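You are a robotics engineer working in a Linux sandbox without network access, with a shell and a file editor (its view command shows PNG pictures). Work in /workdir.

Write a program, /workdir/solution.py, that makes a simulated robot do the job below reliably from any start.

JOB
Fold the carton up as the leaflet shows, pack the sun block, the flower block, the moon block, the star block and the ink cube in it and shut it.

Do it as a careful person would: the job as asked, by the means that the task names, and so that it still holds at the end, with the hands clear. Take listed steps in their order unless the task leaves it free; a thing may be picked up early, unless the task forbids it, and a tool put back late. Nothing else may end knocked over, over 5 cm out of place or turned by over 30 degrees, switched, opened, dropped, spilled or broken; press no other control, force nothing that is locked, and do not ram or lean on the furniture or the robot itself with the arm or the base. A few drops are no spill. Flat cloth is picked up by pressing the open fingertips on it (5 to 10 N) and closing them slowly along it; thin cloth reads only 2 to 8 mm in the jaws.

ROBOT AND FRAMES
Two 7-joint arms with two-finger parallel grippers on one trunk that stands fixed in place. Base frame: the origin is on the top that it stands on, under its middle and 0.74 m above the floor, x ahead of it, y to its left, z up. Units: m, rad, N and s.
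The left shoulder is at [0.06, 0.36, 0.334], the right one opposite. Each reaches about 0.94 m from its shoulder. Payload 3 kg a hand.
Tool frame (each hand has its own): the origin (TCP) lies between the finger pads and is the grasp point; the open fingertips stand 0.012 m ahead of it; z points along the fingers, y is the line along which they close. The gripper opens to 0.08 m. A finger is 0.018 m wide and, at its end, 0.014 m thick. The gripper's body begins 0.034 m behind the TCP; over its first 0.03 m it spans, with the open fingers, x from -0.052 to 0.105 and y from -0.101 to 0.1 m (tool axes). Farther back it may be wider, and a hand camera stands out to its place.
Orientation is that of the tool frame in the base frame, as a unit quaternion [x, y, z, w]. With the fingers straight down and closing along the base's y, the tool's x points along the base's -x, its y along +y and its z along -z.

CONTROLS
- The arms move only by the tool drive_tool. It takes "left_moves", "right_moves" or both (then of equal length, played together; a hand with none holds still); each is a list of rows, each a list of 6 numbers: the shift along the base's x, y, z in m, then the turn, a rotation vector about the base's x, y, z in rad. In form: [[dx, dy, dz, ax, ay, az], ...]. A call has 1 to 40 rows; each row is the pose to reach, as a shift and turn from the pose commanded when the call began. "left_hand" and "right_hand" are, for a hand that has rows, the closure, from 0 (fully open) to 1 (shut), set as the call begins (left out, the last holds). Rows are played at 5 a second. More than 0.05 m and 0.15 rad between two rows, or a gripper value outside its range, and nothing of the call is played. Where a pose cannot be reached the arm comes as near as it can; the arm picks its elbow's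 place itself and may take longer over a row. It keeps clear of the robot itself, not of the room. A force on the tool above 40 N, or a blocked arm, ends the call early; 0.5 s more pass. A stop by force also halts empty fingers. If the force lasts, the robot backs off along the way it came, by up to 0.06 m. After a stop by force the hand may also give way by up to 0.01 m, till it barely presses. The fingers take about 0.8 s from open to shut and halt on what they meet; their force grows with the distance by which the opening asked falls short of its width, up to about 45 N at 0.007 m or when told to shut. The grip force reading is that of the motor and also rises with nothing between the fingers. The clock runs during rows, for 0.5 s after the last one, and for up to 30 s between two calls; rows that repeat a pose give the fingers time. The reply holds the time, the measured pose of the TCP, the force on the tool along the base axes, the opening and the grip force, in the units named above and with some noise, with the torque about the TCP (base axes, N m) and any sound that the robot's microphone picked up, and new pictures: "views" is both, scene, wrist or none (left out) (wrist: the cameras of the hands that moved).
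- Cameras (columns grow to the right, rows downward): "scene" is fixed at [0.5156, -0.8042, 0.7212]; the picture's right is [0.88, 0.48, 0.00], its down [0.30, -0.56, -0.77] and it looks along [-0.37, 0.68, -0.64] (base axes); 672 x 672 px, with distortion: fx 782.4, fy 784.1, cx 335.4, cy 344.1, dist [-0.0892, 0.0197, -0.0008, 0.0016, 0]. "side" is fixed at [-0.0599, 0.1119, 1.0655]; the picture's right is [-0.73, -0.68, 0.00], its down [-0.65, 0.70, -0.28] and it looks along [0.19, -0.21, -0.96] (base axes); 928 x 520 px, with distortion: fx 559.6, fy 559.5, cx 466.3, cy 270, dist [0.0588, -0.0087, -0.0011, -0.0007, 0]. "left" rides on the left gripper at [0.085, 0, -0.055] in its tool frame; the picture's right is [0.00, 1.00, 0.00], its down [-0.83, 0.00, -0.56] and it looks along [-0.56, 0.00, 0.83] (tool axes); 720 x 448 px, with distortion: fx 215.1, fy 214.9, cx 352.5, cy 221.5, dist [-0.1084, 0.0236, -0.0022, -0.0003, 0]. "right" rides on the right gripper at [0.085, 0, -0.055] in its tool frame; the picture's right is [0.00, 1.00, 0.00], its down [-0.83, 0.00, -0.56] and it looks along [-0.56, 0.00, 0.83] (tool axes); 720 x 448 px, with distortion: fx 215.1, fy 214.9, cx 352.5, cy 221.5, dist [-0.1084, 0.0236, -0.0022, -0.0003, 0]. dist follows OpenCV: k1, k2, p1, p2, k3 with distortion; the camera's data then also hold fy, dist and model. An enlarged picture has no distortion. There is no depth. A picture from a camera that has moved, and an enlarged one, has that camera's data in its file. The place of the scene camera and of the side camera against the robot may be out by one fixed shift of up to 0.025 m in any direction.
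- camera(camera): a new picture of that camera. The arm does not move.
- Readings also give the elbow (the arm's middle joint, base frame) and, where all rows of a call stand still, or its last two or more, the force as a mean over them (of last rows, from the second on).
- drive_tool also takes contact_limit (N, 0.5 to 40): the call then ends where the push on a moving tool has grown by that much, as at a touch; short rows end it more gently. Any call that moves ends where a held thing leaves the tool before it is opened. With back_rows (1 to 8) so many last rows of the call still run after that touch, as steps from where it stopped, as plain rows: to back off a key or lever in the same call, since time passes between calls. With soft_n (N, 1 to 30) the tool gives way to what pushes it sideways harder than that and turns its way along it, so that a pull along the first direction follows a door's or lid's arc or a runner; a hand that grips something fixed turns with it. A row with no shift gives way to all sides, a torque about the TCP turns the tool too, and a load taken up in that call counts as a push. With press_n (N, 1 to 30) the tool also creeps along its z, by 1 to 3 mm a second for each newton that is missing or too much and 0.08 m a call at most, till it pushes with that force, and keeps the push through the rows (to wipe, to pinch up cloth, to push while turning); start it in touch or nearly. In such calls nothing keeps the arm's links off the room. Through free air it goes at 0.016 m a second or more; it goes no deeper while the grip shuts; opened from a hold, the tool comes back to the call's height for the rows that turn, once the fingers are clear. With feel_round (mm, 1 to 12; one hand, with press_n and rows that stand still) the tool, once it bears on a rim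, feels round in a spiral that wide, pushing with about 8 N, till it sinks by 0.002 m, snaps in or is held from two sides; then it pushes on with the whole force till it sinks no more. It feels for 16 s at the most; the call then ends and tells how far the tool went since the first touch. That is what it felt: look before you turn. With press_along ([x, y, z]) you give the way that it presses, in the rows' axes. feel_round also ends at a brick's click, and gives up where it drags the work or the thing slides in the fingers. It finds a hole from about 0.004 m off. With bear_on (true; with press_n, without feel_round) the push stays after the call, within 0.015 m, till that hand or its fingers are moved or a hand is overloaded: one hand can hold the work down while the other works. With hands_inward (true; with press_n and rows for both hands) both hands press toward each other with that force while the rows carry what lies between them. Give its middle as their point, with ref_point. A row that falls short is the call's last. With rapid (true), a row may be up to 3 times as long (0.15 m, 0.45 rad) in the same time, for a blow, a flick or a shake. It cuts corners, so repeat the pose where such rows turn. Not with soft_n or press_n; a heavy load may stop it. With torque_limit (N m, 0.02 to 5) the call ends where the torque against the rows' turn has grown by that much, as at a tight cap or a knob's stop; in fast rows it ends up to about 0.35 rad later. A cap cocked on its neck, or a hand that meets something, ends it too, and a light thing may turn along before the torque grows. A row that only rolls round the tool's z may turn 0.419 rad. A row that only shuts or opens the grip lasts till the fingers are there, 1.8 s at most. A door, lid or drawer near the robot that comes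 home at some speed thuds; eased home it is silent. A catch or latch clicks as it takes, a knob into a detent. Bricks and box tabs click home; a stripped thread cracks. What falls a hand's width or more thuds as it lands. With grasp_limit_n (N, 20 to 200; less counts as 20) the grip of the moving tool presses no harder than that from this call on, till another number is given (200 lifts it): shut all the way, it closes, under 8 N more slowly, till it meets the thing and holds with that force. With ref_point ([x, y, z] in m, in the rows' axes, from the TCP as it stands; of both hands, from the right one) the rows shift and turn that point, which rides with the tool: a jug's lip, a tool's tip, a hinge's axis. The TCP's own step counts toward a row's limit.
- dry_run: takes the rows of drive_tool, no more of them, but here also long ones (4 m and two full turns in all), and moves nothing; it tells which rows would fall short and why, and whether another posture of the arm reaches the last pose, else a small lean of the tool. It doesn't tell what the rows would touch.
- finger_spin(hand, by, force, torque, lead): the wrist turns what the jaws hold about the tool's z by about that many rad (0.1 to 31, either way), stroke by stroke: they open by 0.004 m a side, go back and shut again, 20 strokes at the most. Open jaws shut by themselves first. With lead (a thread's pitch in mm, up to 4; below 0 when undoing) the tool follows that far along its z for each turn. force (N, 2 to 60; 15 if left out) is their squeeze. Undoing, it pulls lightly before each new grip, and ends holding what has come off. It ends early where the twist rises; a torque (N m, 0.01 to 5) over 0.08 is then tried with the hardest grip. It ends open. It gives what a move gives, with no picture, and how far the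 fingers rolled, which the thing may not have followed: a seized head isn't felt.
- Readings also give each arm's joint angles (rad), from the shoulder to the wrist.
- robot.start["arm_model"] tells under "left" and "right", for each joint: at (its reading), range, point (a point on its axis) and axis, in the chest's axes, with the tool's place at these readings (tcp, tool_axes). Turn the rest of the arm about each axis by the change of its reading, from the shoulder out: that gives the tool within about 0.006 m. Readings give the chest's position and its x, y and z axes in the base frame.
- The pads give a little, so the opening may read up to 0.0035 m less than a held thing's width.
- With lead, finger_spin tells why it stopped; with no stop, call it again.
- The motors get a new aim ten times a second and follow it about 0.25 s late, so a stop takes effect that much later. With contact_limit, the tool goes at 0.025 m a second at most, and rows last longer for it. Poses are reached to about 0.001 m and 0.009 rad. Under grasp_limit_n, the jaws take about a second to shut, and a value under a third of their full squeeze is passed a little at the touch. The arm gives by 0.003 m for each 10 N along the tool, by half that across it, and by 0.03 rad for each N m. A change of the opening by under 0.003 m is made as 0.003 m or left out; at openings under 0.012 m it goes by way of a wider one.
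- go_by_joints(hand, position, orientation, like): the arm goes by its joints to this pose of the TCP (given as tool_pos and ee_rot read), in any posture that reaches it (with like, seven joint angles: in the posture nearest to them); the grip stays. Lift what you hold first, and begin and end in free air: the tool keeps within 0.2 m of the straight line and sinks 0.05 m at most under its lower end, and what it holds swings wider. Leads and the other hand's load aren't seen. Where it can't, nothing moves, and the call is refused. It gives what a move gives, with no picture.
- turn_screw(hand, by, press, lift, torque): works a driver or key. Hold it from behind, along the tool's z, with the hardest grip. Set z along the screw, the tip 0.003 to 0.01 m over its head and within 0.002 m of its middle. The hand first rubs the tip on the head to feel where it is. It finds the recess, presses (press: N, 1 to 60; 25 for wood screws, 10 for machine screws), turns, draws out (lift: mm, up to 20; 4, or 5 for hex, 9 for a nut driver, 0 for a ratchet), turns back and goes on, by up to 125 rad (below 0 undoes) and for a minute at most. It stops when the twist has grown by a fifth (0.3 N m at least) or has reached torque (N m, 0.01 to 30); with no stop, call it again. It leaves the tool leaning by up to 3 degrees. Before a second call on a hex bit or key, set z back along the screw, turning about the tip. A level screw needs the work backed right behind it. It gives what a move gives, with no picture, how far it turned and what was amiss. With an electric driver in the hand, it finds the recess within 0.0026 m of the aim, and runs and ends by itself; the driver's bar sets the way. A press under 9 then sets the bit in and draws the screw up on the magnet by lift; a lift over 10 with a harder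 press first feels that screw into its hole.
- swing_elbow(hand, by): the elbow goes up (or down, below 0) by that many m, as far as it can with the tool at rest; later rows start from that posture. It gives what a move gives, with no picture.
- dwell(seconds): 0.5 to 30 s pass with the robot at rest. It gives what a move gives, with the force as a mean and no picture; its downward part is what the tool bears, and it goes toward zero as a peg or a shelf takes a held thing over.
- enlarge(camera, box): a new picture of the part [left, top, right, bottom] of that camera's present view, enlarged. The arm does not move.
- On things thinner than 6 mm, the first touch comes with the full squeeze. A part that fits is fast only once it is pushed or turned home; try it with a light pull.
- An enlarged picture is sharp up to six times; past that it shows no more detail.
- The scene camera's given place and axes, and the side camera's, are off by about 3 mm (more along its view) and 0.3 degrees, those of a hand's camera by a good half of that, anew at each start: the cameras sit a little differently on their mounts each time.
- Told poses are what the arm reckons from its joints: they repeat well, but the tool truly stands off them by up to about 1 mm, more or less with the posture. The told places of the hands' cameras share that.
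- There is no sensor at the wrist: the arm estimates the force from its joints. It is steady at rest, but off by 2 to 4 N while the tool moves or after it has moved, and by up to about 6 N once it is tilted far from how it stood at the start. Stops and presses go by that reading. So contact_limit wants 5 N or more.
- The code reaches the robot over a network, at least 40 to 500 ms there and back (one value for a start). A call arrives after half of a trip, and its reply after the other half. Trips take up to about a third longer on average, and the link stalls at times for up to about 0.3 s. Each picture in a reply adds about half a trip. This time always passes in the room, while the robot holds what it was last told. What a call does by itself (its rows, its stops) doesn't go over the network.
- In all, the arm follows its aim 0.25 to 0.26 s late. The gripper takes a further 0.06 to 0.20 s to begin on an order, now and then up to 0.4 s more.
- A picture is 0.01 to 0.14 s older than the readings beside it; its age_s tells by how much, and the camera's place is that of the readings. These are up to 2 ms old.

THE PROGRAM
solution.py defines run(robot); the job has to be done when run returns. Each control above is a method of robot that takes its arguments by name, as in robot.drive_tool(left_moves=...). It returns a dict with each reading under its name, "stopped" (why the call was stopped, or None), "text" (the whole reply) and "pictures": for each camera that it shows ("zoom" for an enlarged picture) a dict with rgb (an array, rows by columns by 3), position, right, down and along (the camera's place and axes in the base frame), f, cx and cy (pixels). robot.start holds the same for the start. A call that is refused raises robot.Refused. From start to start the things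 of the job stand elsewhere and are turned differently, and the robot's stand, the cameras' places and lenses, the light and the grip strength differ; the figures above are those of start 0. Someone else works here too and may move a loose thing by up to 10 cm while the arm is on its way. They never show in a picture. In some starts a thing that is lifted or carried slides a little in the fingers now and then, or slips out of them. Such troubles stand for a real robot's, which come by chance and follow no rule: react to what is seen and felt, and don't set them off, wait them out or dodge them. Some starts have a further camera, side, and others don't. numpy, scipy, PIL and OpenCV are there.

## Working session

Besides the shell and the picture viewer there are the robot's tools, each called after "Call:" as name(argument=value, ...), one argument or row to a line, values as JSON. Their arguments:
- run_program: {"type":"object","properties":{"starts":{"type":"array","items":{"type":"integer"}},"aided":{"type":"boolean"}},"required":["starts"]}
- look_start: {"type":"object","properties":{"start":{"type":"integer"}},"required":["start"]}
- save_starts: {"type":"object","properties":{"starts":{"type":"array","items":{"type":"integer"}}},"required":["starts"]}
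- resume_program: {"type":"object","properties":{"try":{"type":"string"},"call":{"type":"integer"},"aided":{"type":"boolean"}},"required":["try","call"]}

Start 0 reads:
t: 0.0
left_tool_pos: [0.5625, 0.3465, 0.2901]
left_ee_rot: [0.0, 1.0, 0.0, 0.0]
left_wrist_force: [0.0, 0.0, 0.0]
left_ft_torque: [0.0, 0.0, 0.0]
left_opening: 0.08
left_grasp_force: 0.1
left_joint angles: [0.03, -0.086, -0.003, 2.283, 0.0, 0.942, 0.026]
left_elbow: [0.115, 0.3588, 0.6559]
right_tool_pos: [0.6279, -0.1494, 0.2971]
right_ee_rot: [0.0, 1.0, 0.0, 0.0]
right_wrist_force: [0.0, 0.0, 0.0]
right_ft_torque: [0.0, 0.0, 0.0]
right_opening: 0.08
right_grasp_force: 0.1
right_joint angles: [0.269, 0.204, 0.093, 1.897, -0.021, 1.042, 0.37]
right_elbow: [0.1971, -0.314, 0.6269]
chest position: [0.0001, 0.0001, 0.3341]
chest axes: [[1.0, 0.0, 0.0], [0.0, 1.0, 0.0], [0.0, 0.0, 1.0]]
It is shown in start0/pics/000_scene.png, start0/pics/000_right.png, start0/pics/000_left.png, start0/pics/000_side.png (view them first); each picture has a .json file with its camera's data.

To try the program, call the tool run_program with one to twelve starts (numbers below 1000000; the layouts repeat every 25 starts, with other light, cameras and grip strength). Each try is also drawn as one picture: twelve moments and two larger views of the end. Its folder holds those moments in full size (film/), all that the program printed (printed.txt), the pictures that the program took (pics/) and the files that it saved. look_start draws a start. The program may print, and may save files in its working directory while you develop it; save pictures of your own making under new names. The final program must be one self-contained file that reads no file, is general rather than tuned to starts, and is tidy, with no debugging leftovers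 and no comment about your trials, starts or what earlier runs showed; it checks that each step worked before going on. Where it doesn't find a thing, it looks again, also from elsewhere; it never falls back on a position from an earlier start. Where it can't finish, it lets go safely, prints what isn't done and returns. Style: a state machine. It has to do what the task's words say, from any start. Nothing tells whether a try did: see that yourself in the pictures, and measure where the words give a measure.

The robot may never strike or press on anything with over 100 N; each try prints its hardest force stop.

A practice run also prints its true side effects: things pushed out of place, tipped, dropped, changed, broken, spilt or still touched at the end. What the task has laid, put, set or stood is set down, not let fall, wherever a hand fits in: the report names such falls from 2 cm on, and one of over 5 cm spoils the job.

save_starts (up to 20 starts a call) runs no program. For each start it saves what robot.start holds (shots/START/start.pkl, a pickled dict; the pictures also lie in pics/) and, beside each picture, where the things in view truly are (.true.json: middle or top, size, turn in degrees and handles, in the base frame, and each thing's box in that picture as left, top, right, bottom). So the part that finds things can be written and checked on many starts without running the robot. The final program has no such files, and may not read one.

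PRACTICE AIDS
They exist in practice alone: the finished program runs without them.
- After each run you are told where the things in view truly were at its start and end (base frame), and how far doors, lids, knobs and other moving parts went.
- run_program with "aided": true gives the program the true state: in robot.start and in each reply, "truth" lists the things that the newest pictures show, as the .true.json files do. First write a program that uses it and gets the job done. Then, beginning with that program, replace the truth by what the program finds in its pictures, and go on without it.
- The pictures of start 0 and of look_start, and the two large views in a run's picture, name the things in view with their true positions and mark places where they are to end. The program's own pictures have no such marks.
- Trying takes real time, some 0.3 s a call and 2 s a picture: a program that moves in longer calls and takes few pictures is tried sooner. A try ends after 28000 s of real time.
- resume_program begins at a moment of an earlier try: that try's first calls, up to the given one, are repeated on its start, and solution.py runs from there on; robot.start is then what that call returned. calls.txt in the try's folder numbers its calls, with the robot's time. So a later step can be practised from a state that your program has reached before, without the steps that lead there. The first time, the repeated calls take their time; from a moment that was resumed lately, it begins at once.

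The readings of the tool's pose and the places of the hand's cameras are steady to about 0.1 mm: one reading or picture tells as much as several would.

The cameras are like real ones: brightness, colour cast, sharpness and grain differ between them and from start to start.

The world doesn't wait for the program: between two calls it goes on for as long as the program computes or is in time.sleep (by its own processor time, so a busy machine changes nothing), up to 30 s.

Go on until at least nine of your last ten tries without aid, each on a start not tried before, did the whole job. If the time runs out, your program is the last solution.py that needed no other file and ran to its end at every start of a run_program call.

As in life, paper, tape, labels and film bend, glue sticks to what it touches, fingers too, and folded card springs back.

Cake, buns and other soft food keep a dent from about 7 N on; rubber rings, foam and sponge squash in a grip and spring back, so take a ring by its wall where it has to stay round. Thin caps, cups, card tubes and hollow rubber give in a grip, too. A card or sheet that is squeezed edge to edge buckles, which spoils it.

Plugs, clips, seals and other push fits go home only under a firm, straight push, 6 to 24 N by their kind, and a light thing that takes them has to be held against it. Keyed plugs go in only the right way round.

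```bash
cd /workdir; ls -laR . | head -50; cat start0/pics/*.json | head -150; nproc; free -g; python3 -c "import sys; print(sys.version)"; pip list 2>/dev/null
```

```text
.:
total 16
drwxr-xr-x  4 agent agent 4096 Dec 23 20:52 .
drwxr-xr-x 22 root  root  4096 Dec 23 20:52 ..
drwxr-xr-x  2 agent agent 4096 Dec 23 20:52 pics
drwxr-xr-x  3 agent agent 4096 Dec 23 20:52 start0

./pics:
total 8
drwxr-xr-x 2 agent agent 4096 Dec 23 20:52 .
drwxr-xr-x 4 agent agent 4096 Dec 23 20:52 ..

./start0:
total 12
drwxr-xr-x 3 agent agent 4096 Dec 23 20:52 .
drwxr-xr-x 4 agent agent 4096 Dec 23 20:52 ..
drwxr-xr-x 2 agent agent 4096 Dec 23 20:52 pics

./start0/pics:
total 1884
drwxr-xr-x 2 agent agent   4096 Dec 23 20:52 .
drwxr-xr-x 3 agent agent   4096 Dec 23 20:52 ..
-rw-r--r-- 1 agent agent    272 Jan  1  1970 000_left.json
-rw-r--r-- 1 agent agent 312145 Jan  1  1970 000_left.png
-rw-r--r-- 1 agent agent    273 Jan  1  1970 000_right.json
-rw-r--r-- 1 agent agent 410520 Jan  1  1970 000_right.png
-rw-r--r-- 1 agent agent    276 Jan  1  1970 000_scene.json
-rw-r--r-- 1 agent agent 550716 Jan  1  1970 000_scene.png
-rw-r--r-- 1 agent agent    278 Jan  1  1970 000_side.json
-rw-r--r-- 1 agent agent 621620 Jan  1  1970 000_side.png
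{"position": [0.478, 0.3466, 0.3448], "right": [0.0003, 1.0, 0.0008], "down": [0.827, -0.0007, 0.5623], "along": [0.5623, 0.0005, -0.827], "f": 215.1, "cx": 352.5, "cy": 221.5, "fy": 214.9, "dist": [-0.1084, 0.0236, -0.0022, -0.0003, 0], "model": "radial", "age_s": 0.038}{"position": [0.5433, -0.1504, 0.3521], "right": [0.0002, 1.0, 0.0013], "down": [0.8271, -0.0008, 0.562], "along": [0.562, 0.001, -0.8271], "f": 215.1, "cx": 352.5, "cy": 221.5, "fy": 214.9, "dist": [-0.1084, 0.0236, -0.0022, -0.0003, 0], "model": "radial", "age_s": 0.031}{"position": [0.5156, -0.8042, 0.7212], "right": [0.8798, 0.4753, 0.0], "down": [0.3037, -0.5621, -0.7693], "along": [-0.3657, 0.6769, -0.6389], "f": 782.4, "cx": 335.4, "cy": 344.1, "fy": 784.1, "dist": [-0.0892, 0.0197, -0.0008, 0.0016, 0], "model": "radial", "age_s": 0.08}{"position": [-0.0599, 0.1119, 1.0655], "right": [-0.7332, -0.68, 0.0], "down": [-0.6525, 0.7035, -0.2816], "along": [0.1915, -0.2065, -0.9595], "f": 559.6, "cx": 466.3, "cy": 270.0, "fy": 559.5, "dist": [0.0588, -0.0087, -0.0011, -0.0007, 0], "model": "radial", "age_s": 0.074}2
               total        used        free      shared  buff/cache   available
Mem:               3           0           3           0           0           3
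Swap:              0           0           0
3.13.15 (main, Aug  5 2026, 12:25:43) [GCC 15.3.0]
```

View /workdir/start0/pics/000_scene.png

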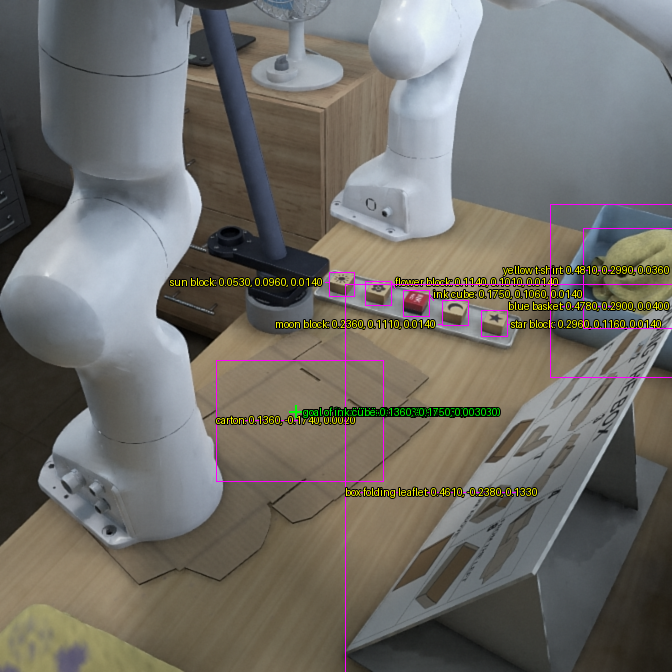

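View /workdir/start0/pics/000_right.png

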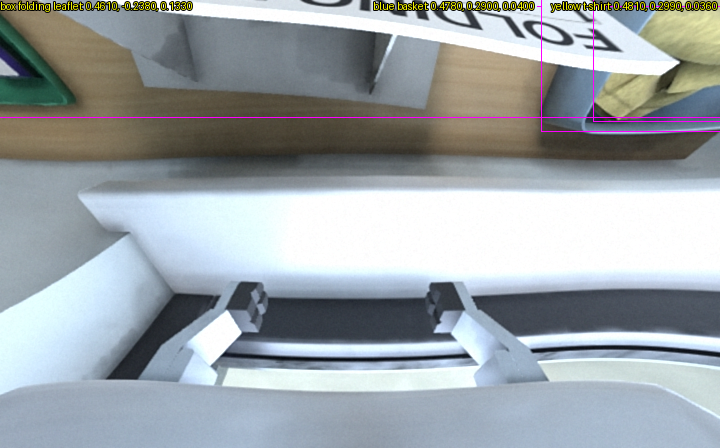

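View /workdir/start0/pics/000_left.png

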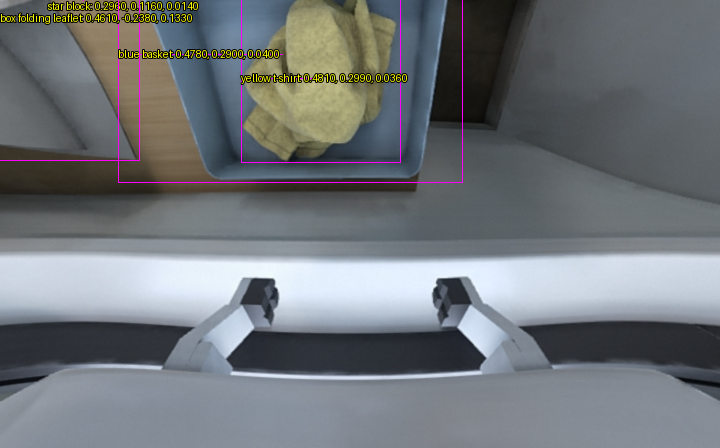

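View /workdir/start0/pics/000_side.png

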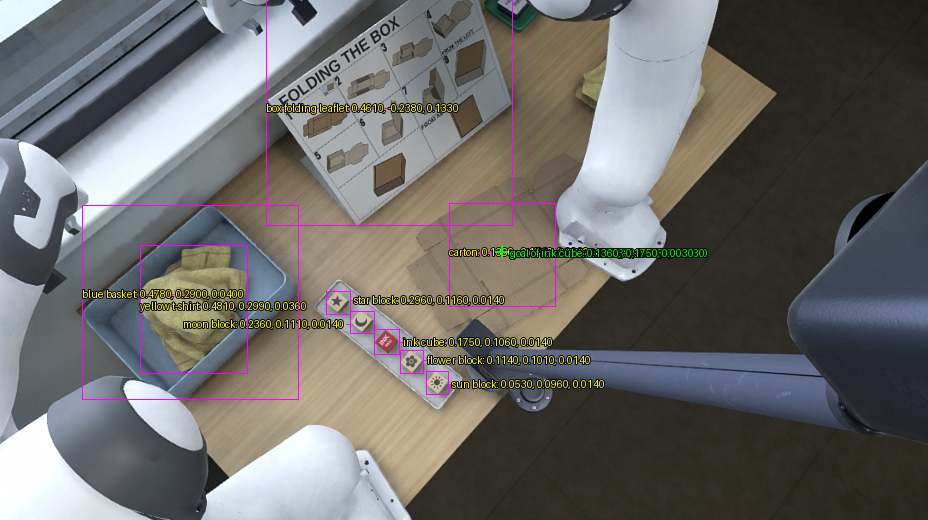

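Call:
save_starts(
  starts=[0,1,2,3,4,5,6,7,8,9,10,11],
)

```text
shots/0: start.pkl, pics/000_scene.true.json, pics/000_right.true.json, pics/000_left.true.json, pics/000_side.true.json
shots/1: start.pkl, pics/000_scene.true.json, pics/000_right.true.json, pics/000_left.true.json, pics/000_side.true.json
shots/2: start.pkl, pics/000_scene.true.json, pics/000_right.true.json, pics/000_left.true.json, pics/000_side.true.json
shots/3: start.pkl, pics/000_scene.true.json, pics/000_right.true.json, pics/000_left.true.json, pics/000_side.true.json
shots/4: start.pkl, pics/000_scene.true.json, pics/000_right.true.json, pics/000_left.true.json, pics/000_side.true.json
shots/5: start.pkl, pics/000_scene.true.json, pics/000_right.true.json, pics/000_left.true.json, pics/000_side.true.json
shots/6: start.pkl, pics/000_scene.true.json, pics/000_right.true.json, pics/000_left.true.json, pics/000_side.true.json
shots/7: start.pkl, pics/000_scene.true.json, pics/000_right.true.json, pics/000_left.true.json, pics/000_side.true.json
shots/8: start.pkl, pics/000_scene.true.json, pics/000_right.true.json, pics/000_left.true.json, pics/000_side.true.json
shots/9: start.pkl, pics/000_scene.true.json, pics/000_right.true.json, pics/000_left.true.json, pics/000_side.true.json
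shots/10: start.pkl, pics/000_scene.true.json, pics/000_right.true.json, pics/000_left.true.json, pics/000_side.true.json
shots/11: start.pkl, pics/000_scene.true.json, pics/000_right.true.json, pics/000_left.true.json, pics/000_side.true.json
```

Call:
look_start(
  start=1,
)

```text
t: 0.0
left_tool_pos: [0.5571, 0.0542, 0.338]
left_ee_rot: [0.0, 1.0, 0.0, 0.0]
left_wrist_force: [0.0, 0.0, 0.0]
left_ft_torque: [0.0, 0.0, 0.0]
left_opening: 0.08
left_grasp_force: 0.0
left_joint angles: [0.431, 0.103, 0.124, 1.923, -0.014, 1.115, 0.56]
left_elbow: [0.1591, 0.3029, 0.64]
right_tool_pos: [0.445, -0.5136, 0.3424]
right_ee_rot: [-0.001, 1.0, 0.001, -0.001]
right_wrist_force: [0.0, 0.0, 0.0]
right_ft_torque: [0.0, 0.0, 0.0]
right_opening: 0.08
right_grasp_force: 0.1
right_joint angles: [-0.377, -0.412, -0.003, 2.471, 0.0, 1.086, -0.38]
right_elbow: [0.0121, -0.3408, 0.657]
chest position: [-0.0002, 0.0002, 0.3339]
chest axes: [[1.0, 0.0, 0.0], [0.0, 1.0, 0.0], [0.0, 0.0, 1.0]]
pictures: runs/002_start1/pics/000_scene.png, runs/002_start1/pics/000_right.png, runs/002_start1/pics/000_left.png, runs/002_start1/pics/000_side.png
```

```bash
cd /workdir; ls shots/0/pics; cat shots/0/pics/*side.true.json; echo; python3 -c "
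import pickle, pprint
d=pickle.load(open('shots/0/start.pkl','rb'))
for k,v in d.items():
    if k=='pictures':
        for c,p in v.items(): print(c, {a:(b if a!='rgb' else b.shape) for a,b in p.items()})
    else: print(k, v)
"; python3 -c "
import numpy, scipy, cv2, PIL; print(numpy.__version__, scipy.__version__, cv2.__version__, PIL.__version__)
import importlib
for m in ['matplotlib','mujoco','torch','sklearn','skimage','numba']:
    try: importlib.import_module(m); print(m,'ok')
    except Exception as e: print(m,'no')
"; which gcc g++
```

```text
000_left.json
000_left.png
000_left.true.json
000_right.json
000_right.png
000_right.true.json
000_scene.json
000_scene.png
000_scene.true.json
000_side.json
000_side.png
000_side.true.json
{"time_s": 0.0, "things": [{"name": "carton", "centre": [0.136, -0.174, 0.002], "size": [0.163, 0.143, 0.003], "yaw": 165.0, "tilt": 0, "foot_top_z": [0.0, 0.003], "box": [449, 203, 555, 306]}, {"name": "sun block", "centre": [0.053, 0.096, 0.014], "size": [0.03, 0.03, 0.02], "yaw": -85.0, "tilt": 0, "foot_top_z": [0.004, 0.024], "box": [426, 371, 448, 394]}, {"name": "carton inside", "top": [0.136, -0.175, 0.003], "size": [0.136, 0.106], "yaw": 165.0}, {"name": "flower block", "centre": [0.114, 0.101, 0.014], "size": [0.03, 0.03, 0.02], "yaw": -85.0, "tilt": 0, "foot_top_z": [0.004, 0.024], "box": [400, 350, 423, 373]}, {"name": "moon block", "centre": [0.236, 0.111, 0.014], "size": [0.03, 0.03, 0.02], "yaw": -85.0, "tilt": 0, "foot_top_z": [0.004, 0.024], "box": [350, 311, 374, 333]}, {"name": "star block", "centre": [0.296, 0.116, 0.014], "size": [0.03, 0.03, 0.02], "yaw": -85.0, "tilt": 0, "foot_top_z": [0.004, 0.024], "box": [326, 291, 350, 314]}, {"name": "ink cube", "centre": [0.175, 0.106, 0.014], "size": [0.031, 0.031, 0.02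], "yaw": -85.0, "tilt": 0, "foot_top_z": [0.004, 0.024], "box": [374, 329, 399, 354]}, {"name": "yellow t-shirt", "centre": [0.481, 0.299, 0.036], "corners": [[0.38, 0.35, 0.008], [0.528, 0.182, 0.012], [0.58, 0.264, 0.006], [0.41, 0.399, 0.008]], "top_z": 0.115, "own_corners": [[0.402, 0.295, 0.005], [0.474, 0.303, 0.005], [0.53, 0.201, 0.005], [0.426, 0.376, 0.005]], "lies_open": 0.2, "neck": [0.565, 0.276, 0.009], "box": [140, 245, 247, 373]}, {"name": "blue basket", "centre": [0.478, 0.29, 0.04], "size": [0.29, 0.22, 0.08], "yaw": -90.0, "tilt": 0, "foot_top_z": [0.0, 0.08], "box": [82, 205, 298, 399]}, {"name": "box folding leaflet", "centre": [0.461, -0.238, 0.133], "size": [0.42, 0.193, 0.265], "yaw": -96.0, "tilt": 0, "foot_top_z": [0.0, 0.265], "box": [266, -3, 512, 225]}]}
stopped None
text t: 0.0
left_tool_pos: [0.5625, 0.3465, 0.2901]
left_ee_rot: [0.0, 1.0, 0.0, 0.0]
left_wrist_force: [0.0, 0.0, 0.0]
left_ft_torque: [0.0, 0.0, 0.0]
left_opening: 0.08
left_grasp_force: 0.1
left_joint angles: [0.03, -0.086, -0.003, 2.283, 0.0, 0.942, 0.026]
left_elbow: [0.115, 0.3588, 0.6559]
right_tool_pos: [0.6279, -0.1494, 0.2971]
right_ee_rot: [0.0, 1.0, 0.0, 0.0]
right_wrist_force: [0.0, 0.0, 0.0]
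right_ft_torque: [0.0, 0.0, 0.0]
right_opening: 0.08
right_grasp_force: 0.1
right_joint angles: [0.269, 0.204, 0.093, 1.897, -0.021, 1.042, 0.37]
right_elbow: [0.1971, -0.314, 0.6269]
chest position: [0.0001, 0.0001, 0.3341]
chest axes: [[1.0, 0.0, 0.0], [0.0, 1.0, 0.0], [0.0, 0.0, 1.0]]
t 0.0
left_tool_pos [0.5625, 0.3465, 0.2901]
left_ee_rot [0.0, 1.0, 0.0, 0.0]
left_wrist_force [0.0, 0.0, 0.0]
left_ft_torque [0.0, 0.0, 0.0]
left_opening 0.08
left_grasp_force 0.1
left_joint angles [0.03, -0.086, -0.003, 2.283, 0.0, 0.942, 0.026]
left_elbow [0.115, 0.3588, 0.6559]
right_tool_pos [0.6279, -0.1494, 0.2971]
right_ee_rot [0.0, 1.0, 0.0, 0.0]
right_wrist_force [0.0, 0.0, 0.0]
right_ft_torque [0.0, 0.0, 0.0]
right_opening 0.08
right_grasp_force 0.1
right_joint angles [0.269, 0.204, 0.093, 1.897, -0.021, 1.042, 0.37]
right_elbow [0.1971, -0.314, 0.6269]
chest position [0.0001, 0.0001, 0.3341]
chest axes [[1.0, 0.0, 0.0], [0.0, 1.0, 0.0], [0.0, 0.0, 1.0]]
scene {'position': array([ 0.5156, -0.8042,  0.7212]), 'right': array([0.8798, 0.4753, 0.    ]), 'down': array([ 0.3037, -0.5621, -0.7693]), 'along': array([-0.3657,  0.6769, -0.6389]), 'f': 782.4, 'cx': 335.4, 'cy': 344.1, 'fy': 784.1, 'dist': array([-0.0892,  0.0197, -0.0008,  0.0016,  0.    ]), 'model': 'radial', 'age_s': 0.08, 'rgb': (672, 672, 3)}
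right {'position': array([ 0.5433, -0.1504,  0.3521]), 'right': array([2.0e-04, 1.0e+00, 1.3e-03]), 'down': array([ 8.271e-01, -8.000e-04,  5.620e-01]), 'along': array([ 0.562 ,  0.001 , -0.8271]), 'f': 215.1, 'cx': 352.5, 'cy': 221.5, 'fy': 214.9, 'dist': array([-0.1084,  0.0236, -0.0022, -0.0003,  0.    ]), 'model': 'radial', 'age_s': 0.031, 'rgb': (448, 720, 3)}
left {'position': array([0.478 , 0.3466, 0.3448]), 'right': array([3.e-04, 1.e+00, 8.e-04]), 'down': array([ 8.270e-01, -7.000e-04,  5.623e-01]), 'along': array([ 5.623e-01,  5.000e-04, -8.270e-01]), 'f': 215.1, 'cx': 352.5, 'cy': 221.5, 'fy': 214.9, 'dist': array([-0.1084,  0.0236, -0.0022, -0.0003,  0.    ]), 'model': 'radial', 'age_s': 0.038, 'rgb': (448, 720, 3)}
side {'position': array([-0.0599,  0.1119,  1.0655]), 'right': array([-0.7332, -0.68  ,  0.    ]), 'down': array([-0.6525,  0.7035, -0.2816]), 'along': array([ 0.1915, -0.2065, -0.9595]), 'f': 559.6, 'cx': 466.3, 'cy': 270.0, 'fy': 559.5, 'dist': array([ 0.0588, -0.0087, -0.0011, -0.0007,  0.    ]), 'model': 'radial', 'age_s': 0.074, 'rgb': (520, 928, 3)}
arm_model {'left': {'at': [0.03037, -0.08482, -0.00367, 2.28341, -0.00035, 0.943, 0.02705], 'range': [[-2.86234, 2.86234], [-1.72788, 1.72788], [-2.86234, 2.86234], [0.10472, 3.03687], [-2.86234, 2.86234], [-0.57596, 3.12414], [-3.64774, 2.07694]], 'point': [[0.06, 0.36, 0.0], [0.06, 0.36, 0.0], [0.0332, 0.3608, 0.3149], [0.1154, 0.3586, 0.3219], [0.4745, 0.3489, 0.1631], [0.4745, 0.3489, 0.1631], [0.5625, 0.3465, 0.0561]], 'axis': [[0.0, 0.0, -1.0], [0.0304, 0.9995, 0.0], [0.0847, -0.0026, -0.9964], [0.0269, 0.9996, -0.0003], [-0.809, 0.0219, 0.5874], [0.027, 0.9996, -0.0001], [0.0, 0.0001, 1.0]], 'slides': [False, False, False, False, False, False, False], 'tcp': [0.5625, 0.3465, -0.0439], 'tool_axes':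 [[-1.0, 0.0, 0.0], [0.0, 1.0, -0.0001], [0.0, -0.0001, -1.0]]}, 'right': {'at': [0.26878, 0.20403, 0.09215, 1.89717, -0.02147, 1.04144, 0.36984], 'range': [[-2.86234, 2.86234], [-1.72788, 1.72788], [-2.86234, 2.86234], [0.10472, 3.03687], [-2.86234, 2.86234], [-0.57596, 3.12414], [-3.64774, 2.07694]], 'point': [[0.06, -0.36, 0.0], [0.06, -0.36, 0.0], [0.1217, -0.343, 0.3095], [0.1972, -0.3143, 0.2928], [0.5457, -0.1811, 0.1701], [0.5457, -0.1811, 0.1701], [0.6278, -0.1493, 0.0631]], 'axis': [[0.0, 0.0, 1.0], [-0.2656, 0.9641, 0.0], [0.1953, 0.0538, 0.9793], [-0.3513, 0.9361, 0.0186], [0.8047, 0.3121, -0.505], [-0.3615, 0.9324, 0.0001], [-0.0002, 0.0001, -1.0]], 'slides': [False, False, False, False, False, False, False], 'tcp': [0.6278, -0.1493, -0.0369], 'tool_axes': [[-1.0, -0.0001, 0.0002], [-0.0001, 1.0, 0.0001], [-0.0002, 0.0001, -1.0]]}}
2.3.5 1.16.1 4.12.0 12.3.0
matplotlib no
mujoco ok
torch no
sklearn no
skimage no
numba nowhich: no gcc in (/usr/local/sbin:/usr/local/bin:/usr/sbin:/usr/bin:/sbin:/bin)
which: no g++ in (/usr/local/sbin:/usr/local/bin:/usr/sbin:/usr/bin:/sbin:/bin)
```

```bash
cd /workdir; mkdir -p v; python3 -c "
from PIL import Image
import pickle
ims=[]
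for s in range(12):
    d=pickle.load(open(f'shots/{s}/start.pkl','rb'))
    print(s, list(d['pictures']), d['left_tool_pos'], d['right_tool_pos'])
    ims.append(Image.fromarray(d['pictures']['scene']['rgb']).resize((500,500)))
W=Image.new('RGB',(2000,1500))
for i,im in enumerate(ims): W.paste(im,((i%4)*500,(i//4)*500))
W.save('v/scenes.png')
W=Image.new('RGB',(2000,1500))
for s in range(12):
    d=pickle.load(open(f'shots/{s}/start.pkl','rb'))
    if 'side' in d['pictures']:
        im=Image.fromarray(d['pictures']['side']['rgb']); print(im.size); im.thumbnail((666,375)); W.paste(im,((s%3)*666,(s//3)*375))
W.save('v/sides.png')
"
```

```text
0 ['scene', 'right', 'left', 'side'] [0.5625, 0.3465, 0.2901] [0.6279, -0.1494, 0.2971]
1 ['scene', 'right', 'left', 'side'] [0.5571, 0.0542, 0.338] [0.445, -0.5136, 0.3424]
2 ['scene', 'right', 'left', 'side'] [0.5481, 0.3888, 0.2407] [0.5797, -0.076, 0.2799]
3 ['scene', 'right', 'left', 'side'] [0.5863, 0.3144, 0.3156] [0.6052, -0.115, 0.2946]
4 ['scene', 'right', 'left', 'side'] [0.5501, 0.2887, 0.3212] [0.5466, -0.2218, 0.3084]
5 ['scene', 'right', 'left', 'side'] [0.4815, 0.4041, 0.3362] [0.5294, -0.0428, 0.3278]
6 ['scene', 'right', 'left', 'side'] [0.6247, 0.2931, 0.3353] [0.6484, -0.1972, 0.2523]
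7 ['scene', 'right', 'left', 'side'] [0.519, 0.4262, 0.2345] [0.5934, -0.1835, 0.329]
8 ['scene', 'right', 'left', 'side'] [0.4861, 0.3924, 0.2853] [0.6429, -0.1683, 0.2406]
9 ['scene', 'right', 'left', 'side'] [0.5087, 0.4382, 0.2953] [0.6279, -0.0411, 0.3355]
10 ['scene', 'right', 'left', 'side'] [0.4378, 0.3604, 0.3321] [0.6057, -0.0887, 0.2872]
11 ['scene', 'right', 'left', 'side'] [0.5271, 0.2898, 0.2762] [0.5872, -0.1653, 0.2838]
(928, 520)
(928, 520)
(928, 520)
(928, 520)
(928, 520)
(928, 520)
(928, 520)
(928, 520)
(928, 520)
(928, 520)
(928, 520)
(928, 520)
```

View /workdir/v/scenes.png

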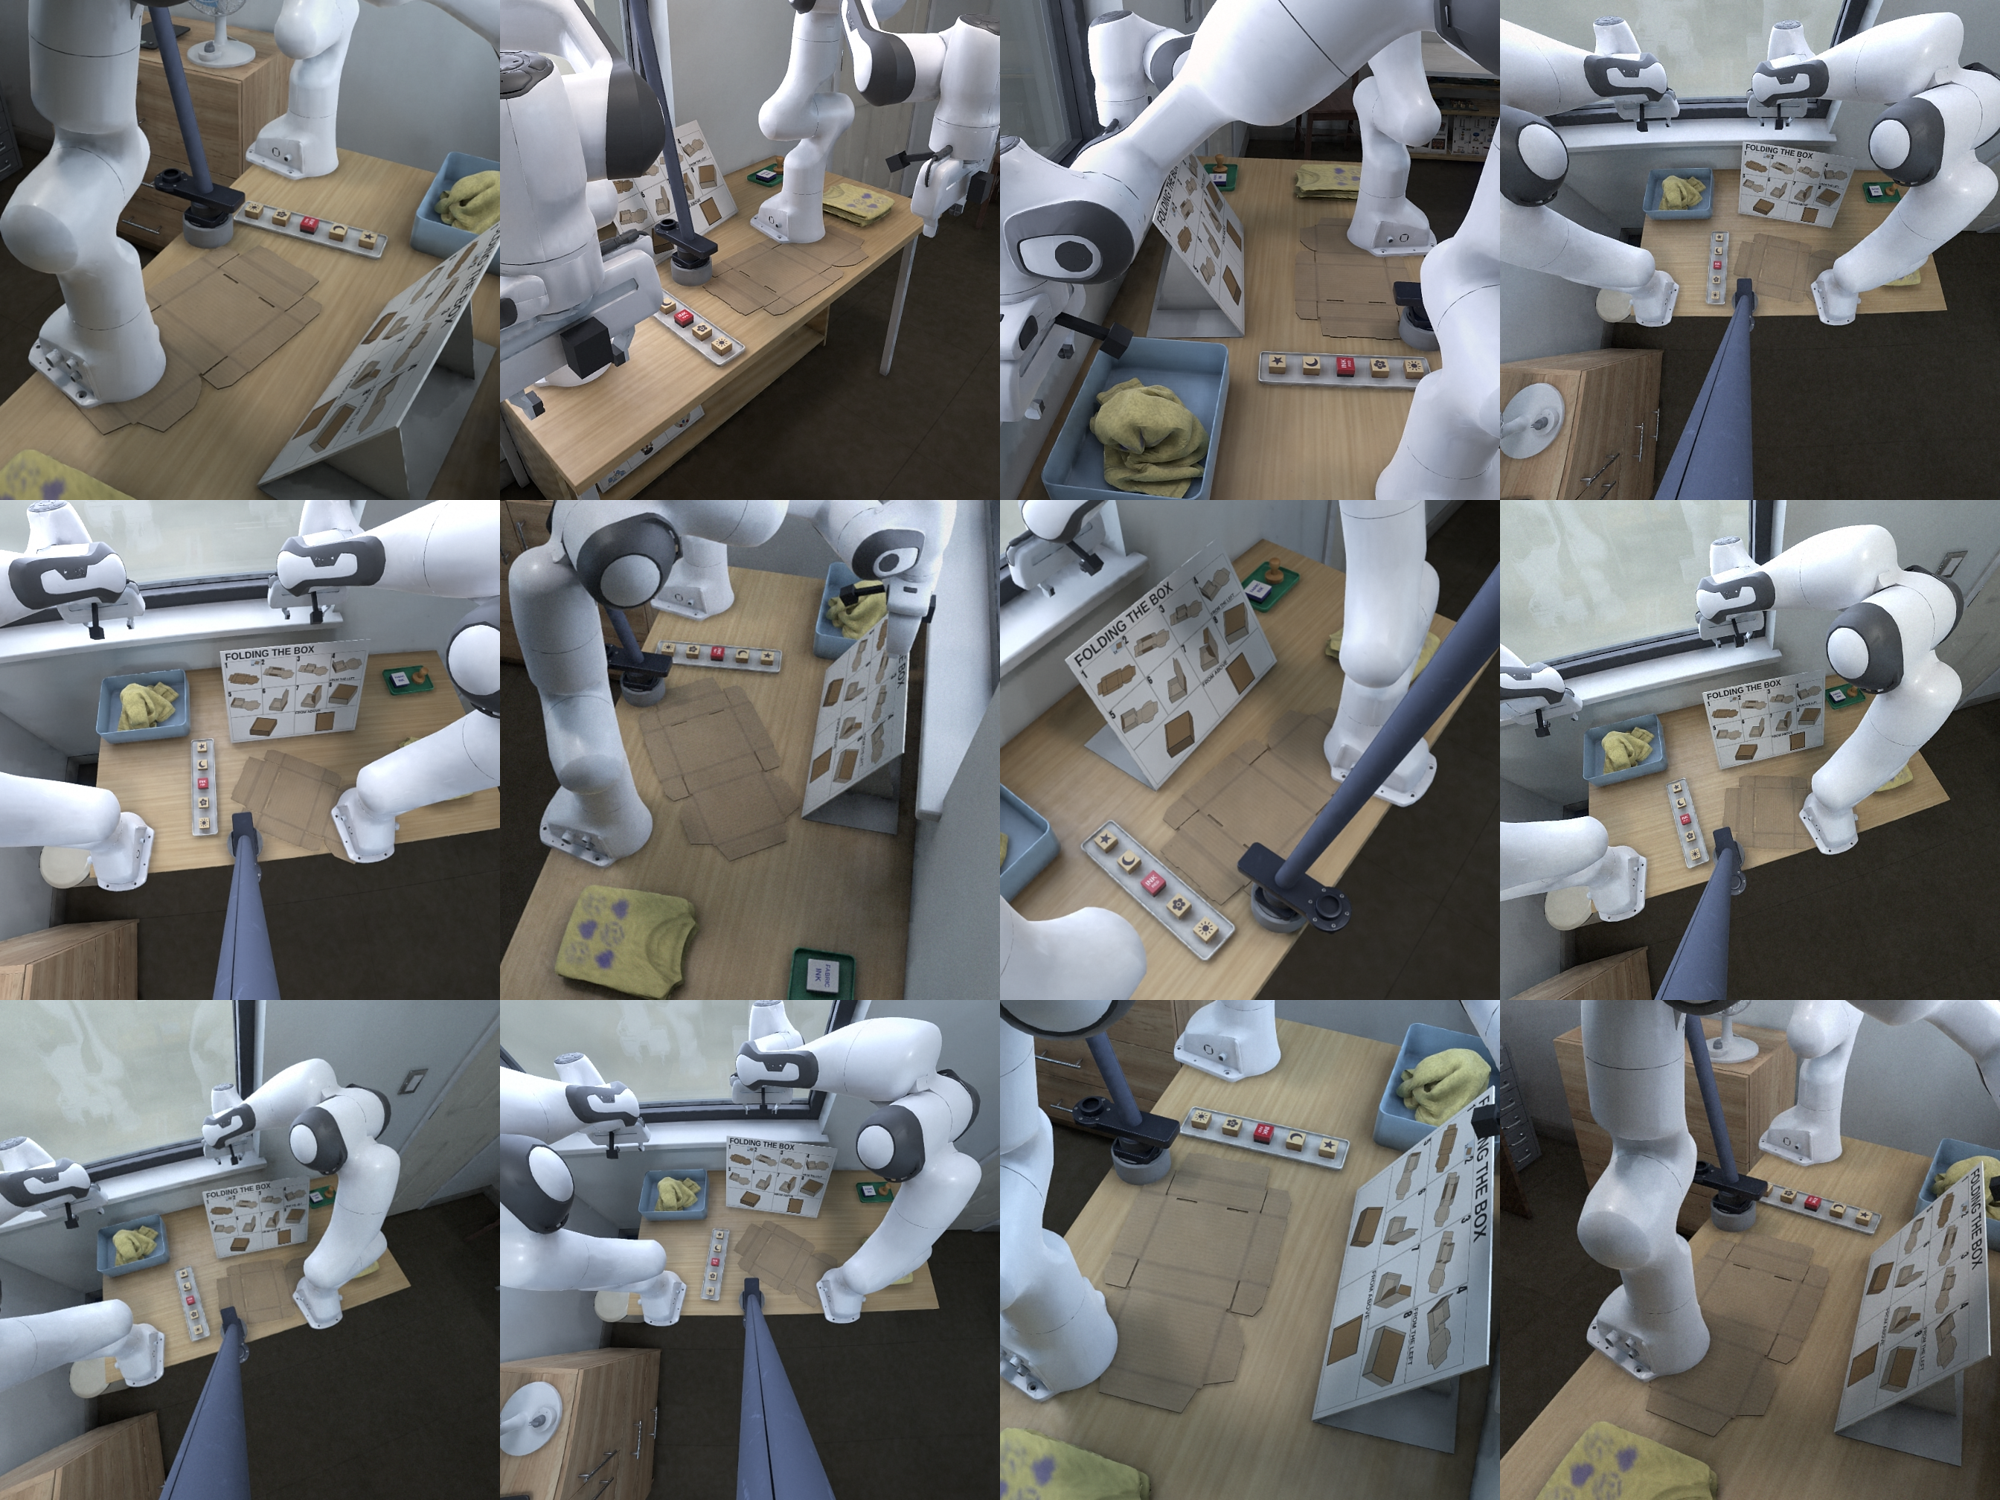

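View /workdir/v/sides.png

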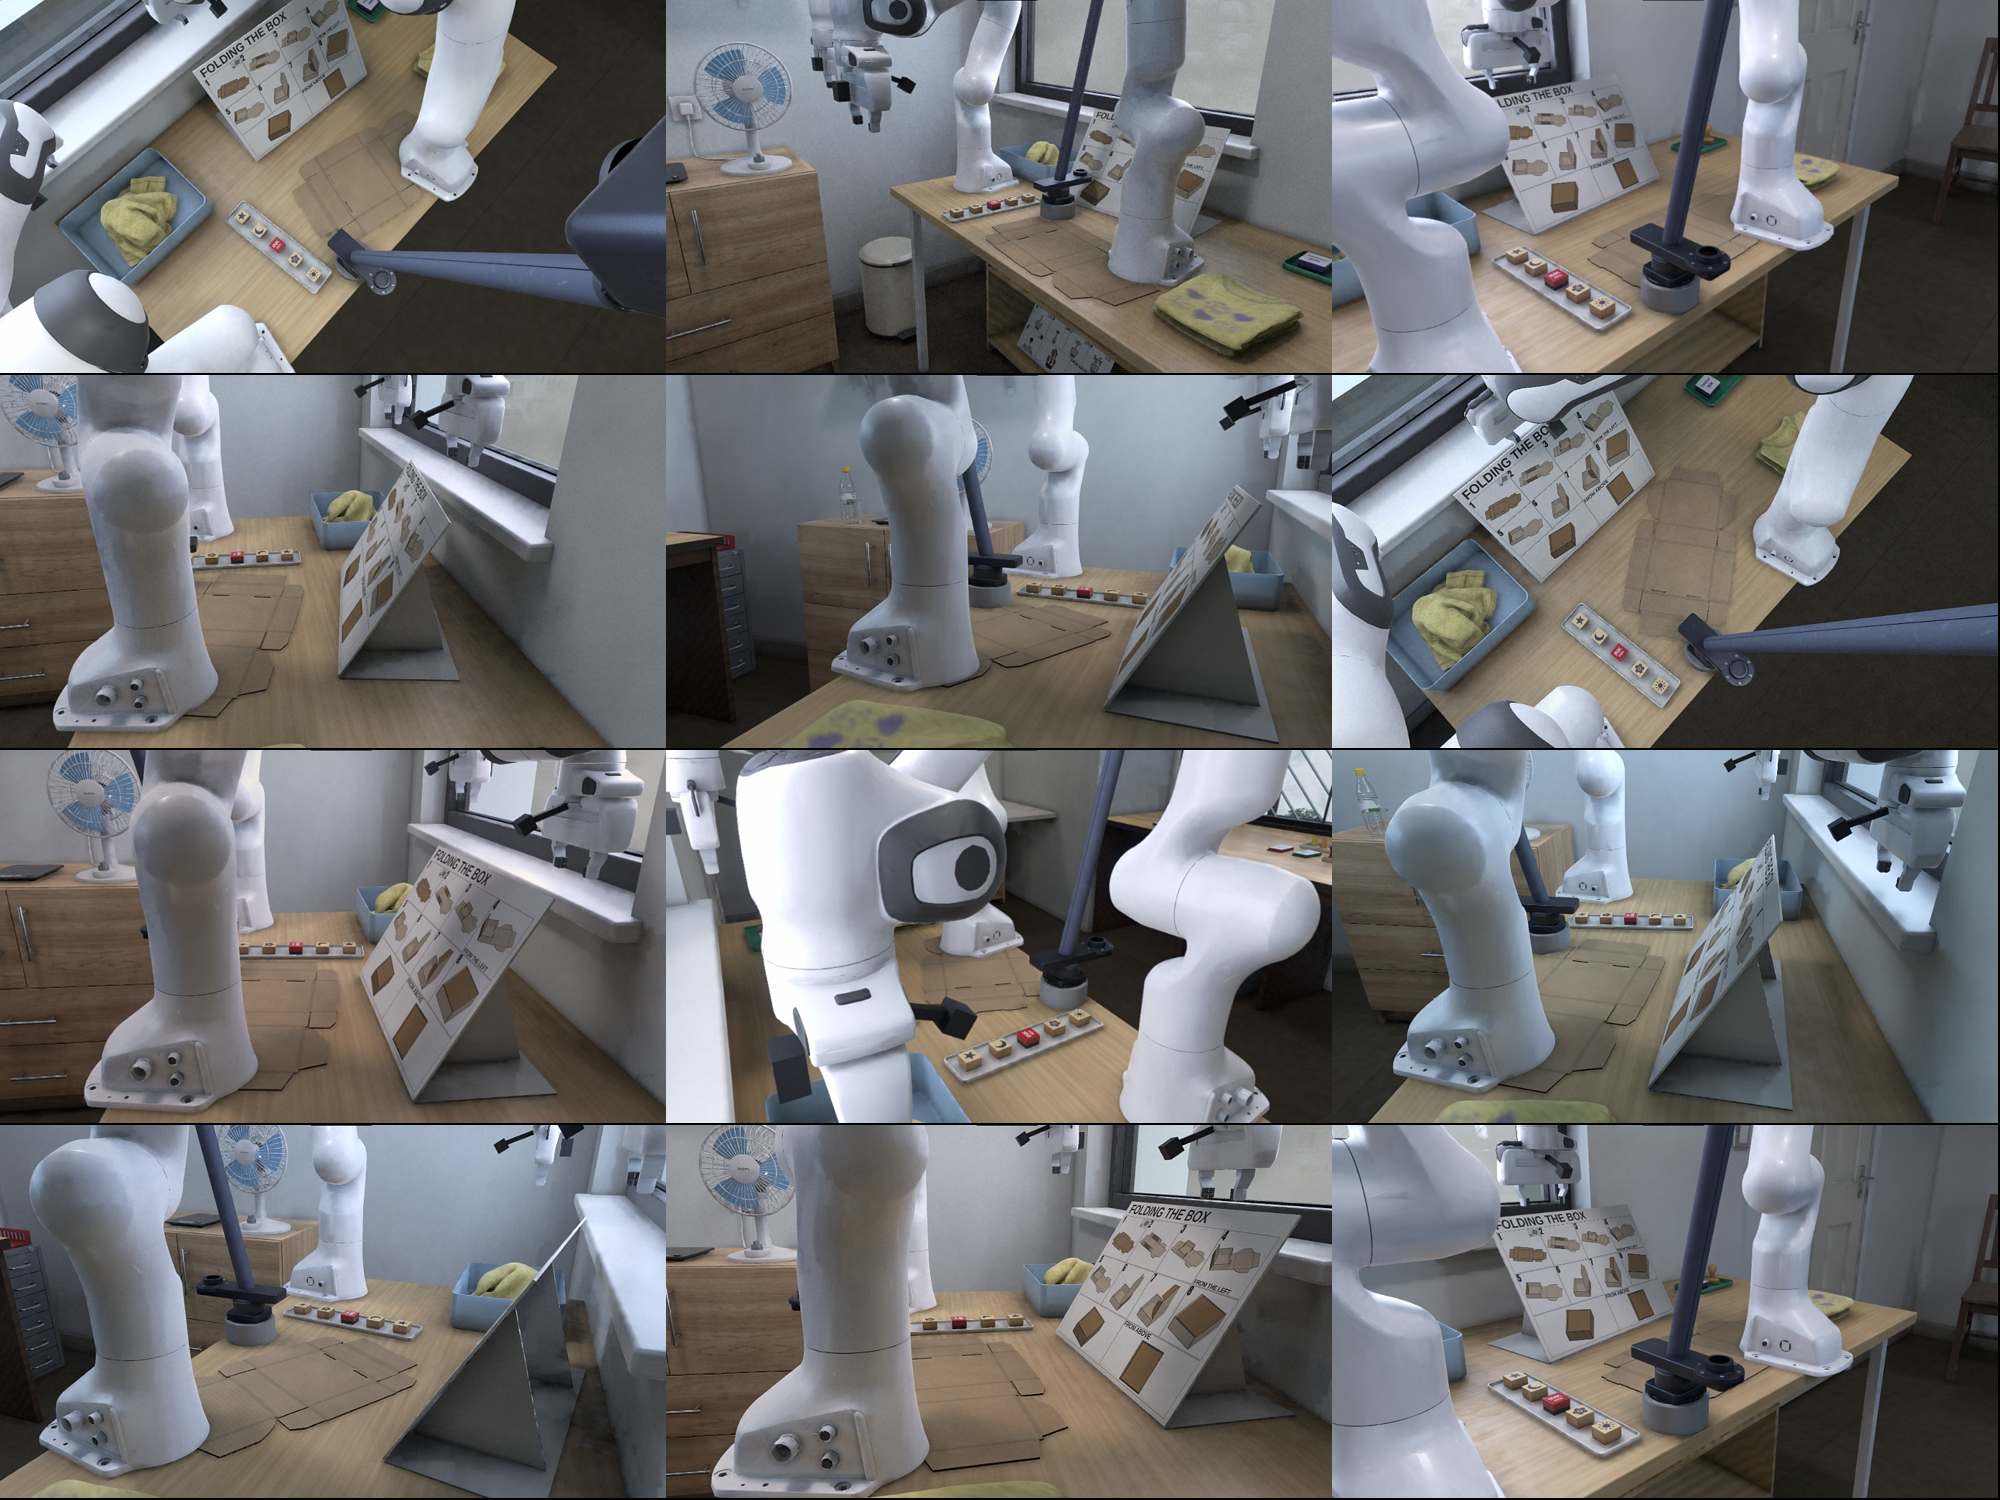

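Call:
save_starts(
  starts=[12,13,14,15,16,17,18,19,20,21,22,23,24,25,26,50],
)

```text
shots/12: start.pkl, pics/000_scene.true.json, pics/000_right.true.json, pics/000_left.true.json, pics/000_side.true.json
shots/13: start.pkl, pics/000_scene.true.json, pics/000_right.true.json, pics/000_left.true.json, pics/000_side.true.json
shots/14: start.pkl, pics/000_scene.true.json, pics/000_right.true.json, pics/000_left.true.json, pics/000_side.true.json
shots/15: start.pkl, pics/000_scene.true.json, pics/000_right.true.json, pics/000_left.true.json, pics/000_side.true.json
shots/16: start.pkl, pics/000_scene.true.json, pics/000_right.true.json, pics/000_left.true.json, pics/000_side.true.json
shots/17: start.pkl, pics/000_scene.true.json, pics/000_right.true.json, pics/000_left.true.json, pics/000_side.true.json
shots/18: start.pkl, pics/000_scene.true.json, pics/000_right.true.json, pics/000_left.true.json, pics/000_side.true.json
shots/19: start.pkl, pics/000_scene.true.json, pics/000_right.true.json, pics/000_left.true.json, pics/000_side.true.json
shots/20: start.pkl, pics/000_scene.true.json, pics/000_right.true.json, pics/000_left.true.json, pics/000_side.true.json
shots/21: start.pkl, pics/000_scene.true.json, pics/000_right.true.json, pics/000_left.true.json, pics/000_side.true.json
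shots/22: start.pkl, pics/000_scene.true.json, pics/000_right.true.json, pics/000_left.true.json, pics/000_side.true.json
shots/23: start.pkl, pics/000_scene.true.json, pics/000_right.true.json, pics/000_left.true.json, pics/000_side.true.json
shots/24: start.pkl, pics/000_scene.true.json, pics/000_right.true.json, pics/000_left.true.json, pics/000_side.true.json
shots/25: start.pkl, pics/000_scene.true.json, pics/000_right.true.json, pics/000_left.true.json, pics/000_side.true.json
shots/26: start.pkl, pics/000_scene.true.json, pics/000_right.true.json, pics/000_left.true.json, pics/000_side.true.json
shots/50: start.pkl, pics/000_scene.true.json, pics/000_right.true.json, pics/000_left.true.json, pics/000_side.true.json
```

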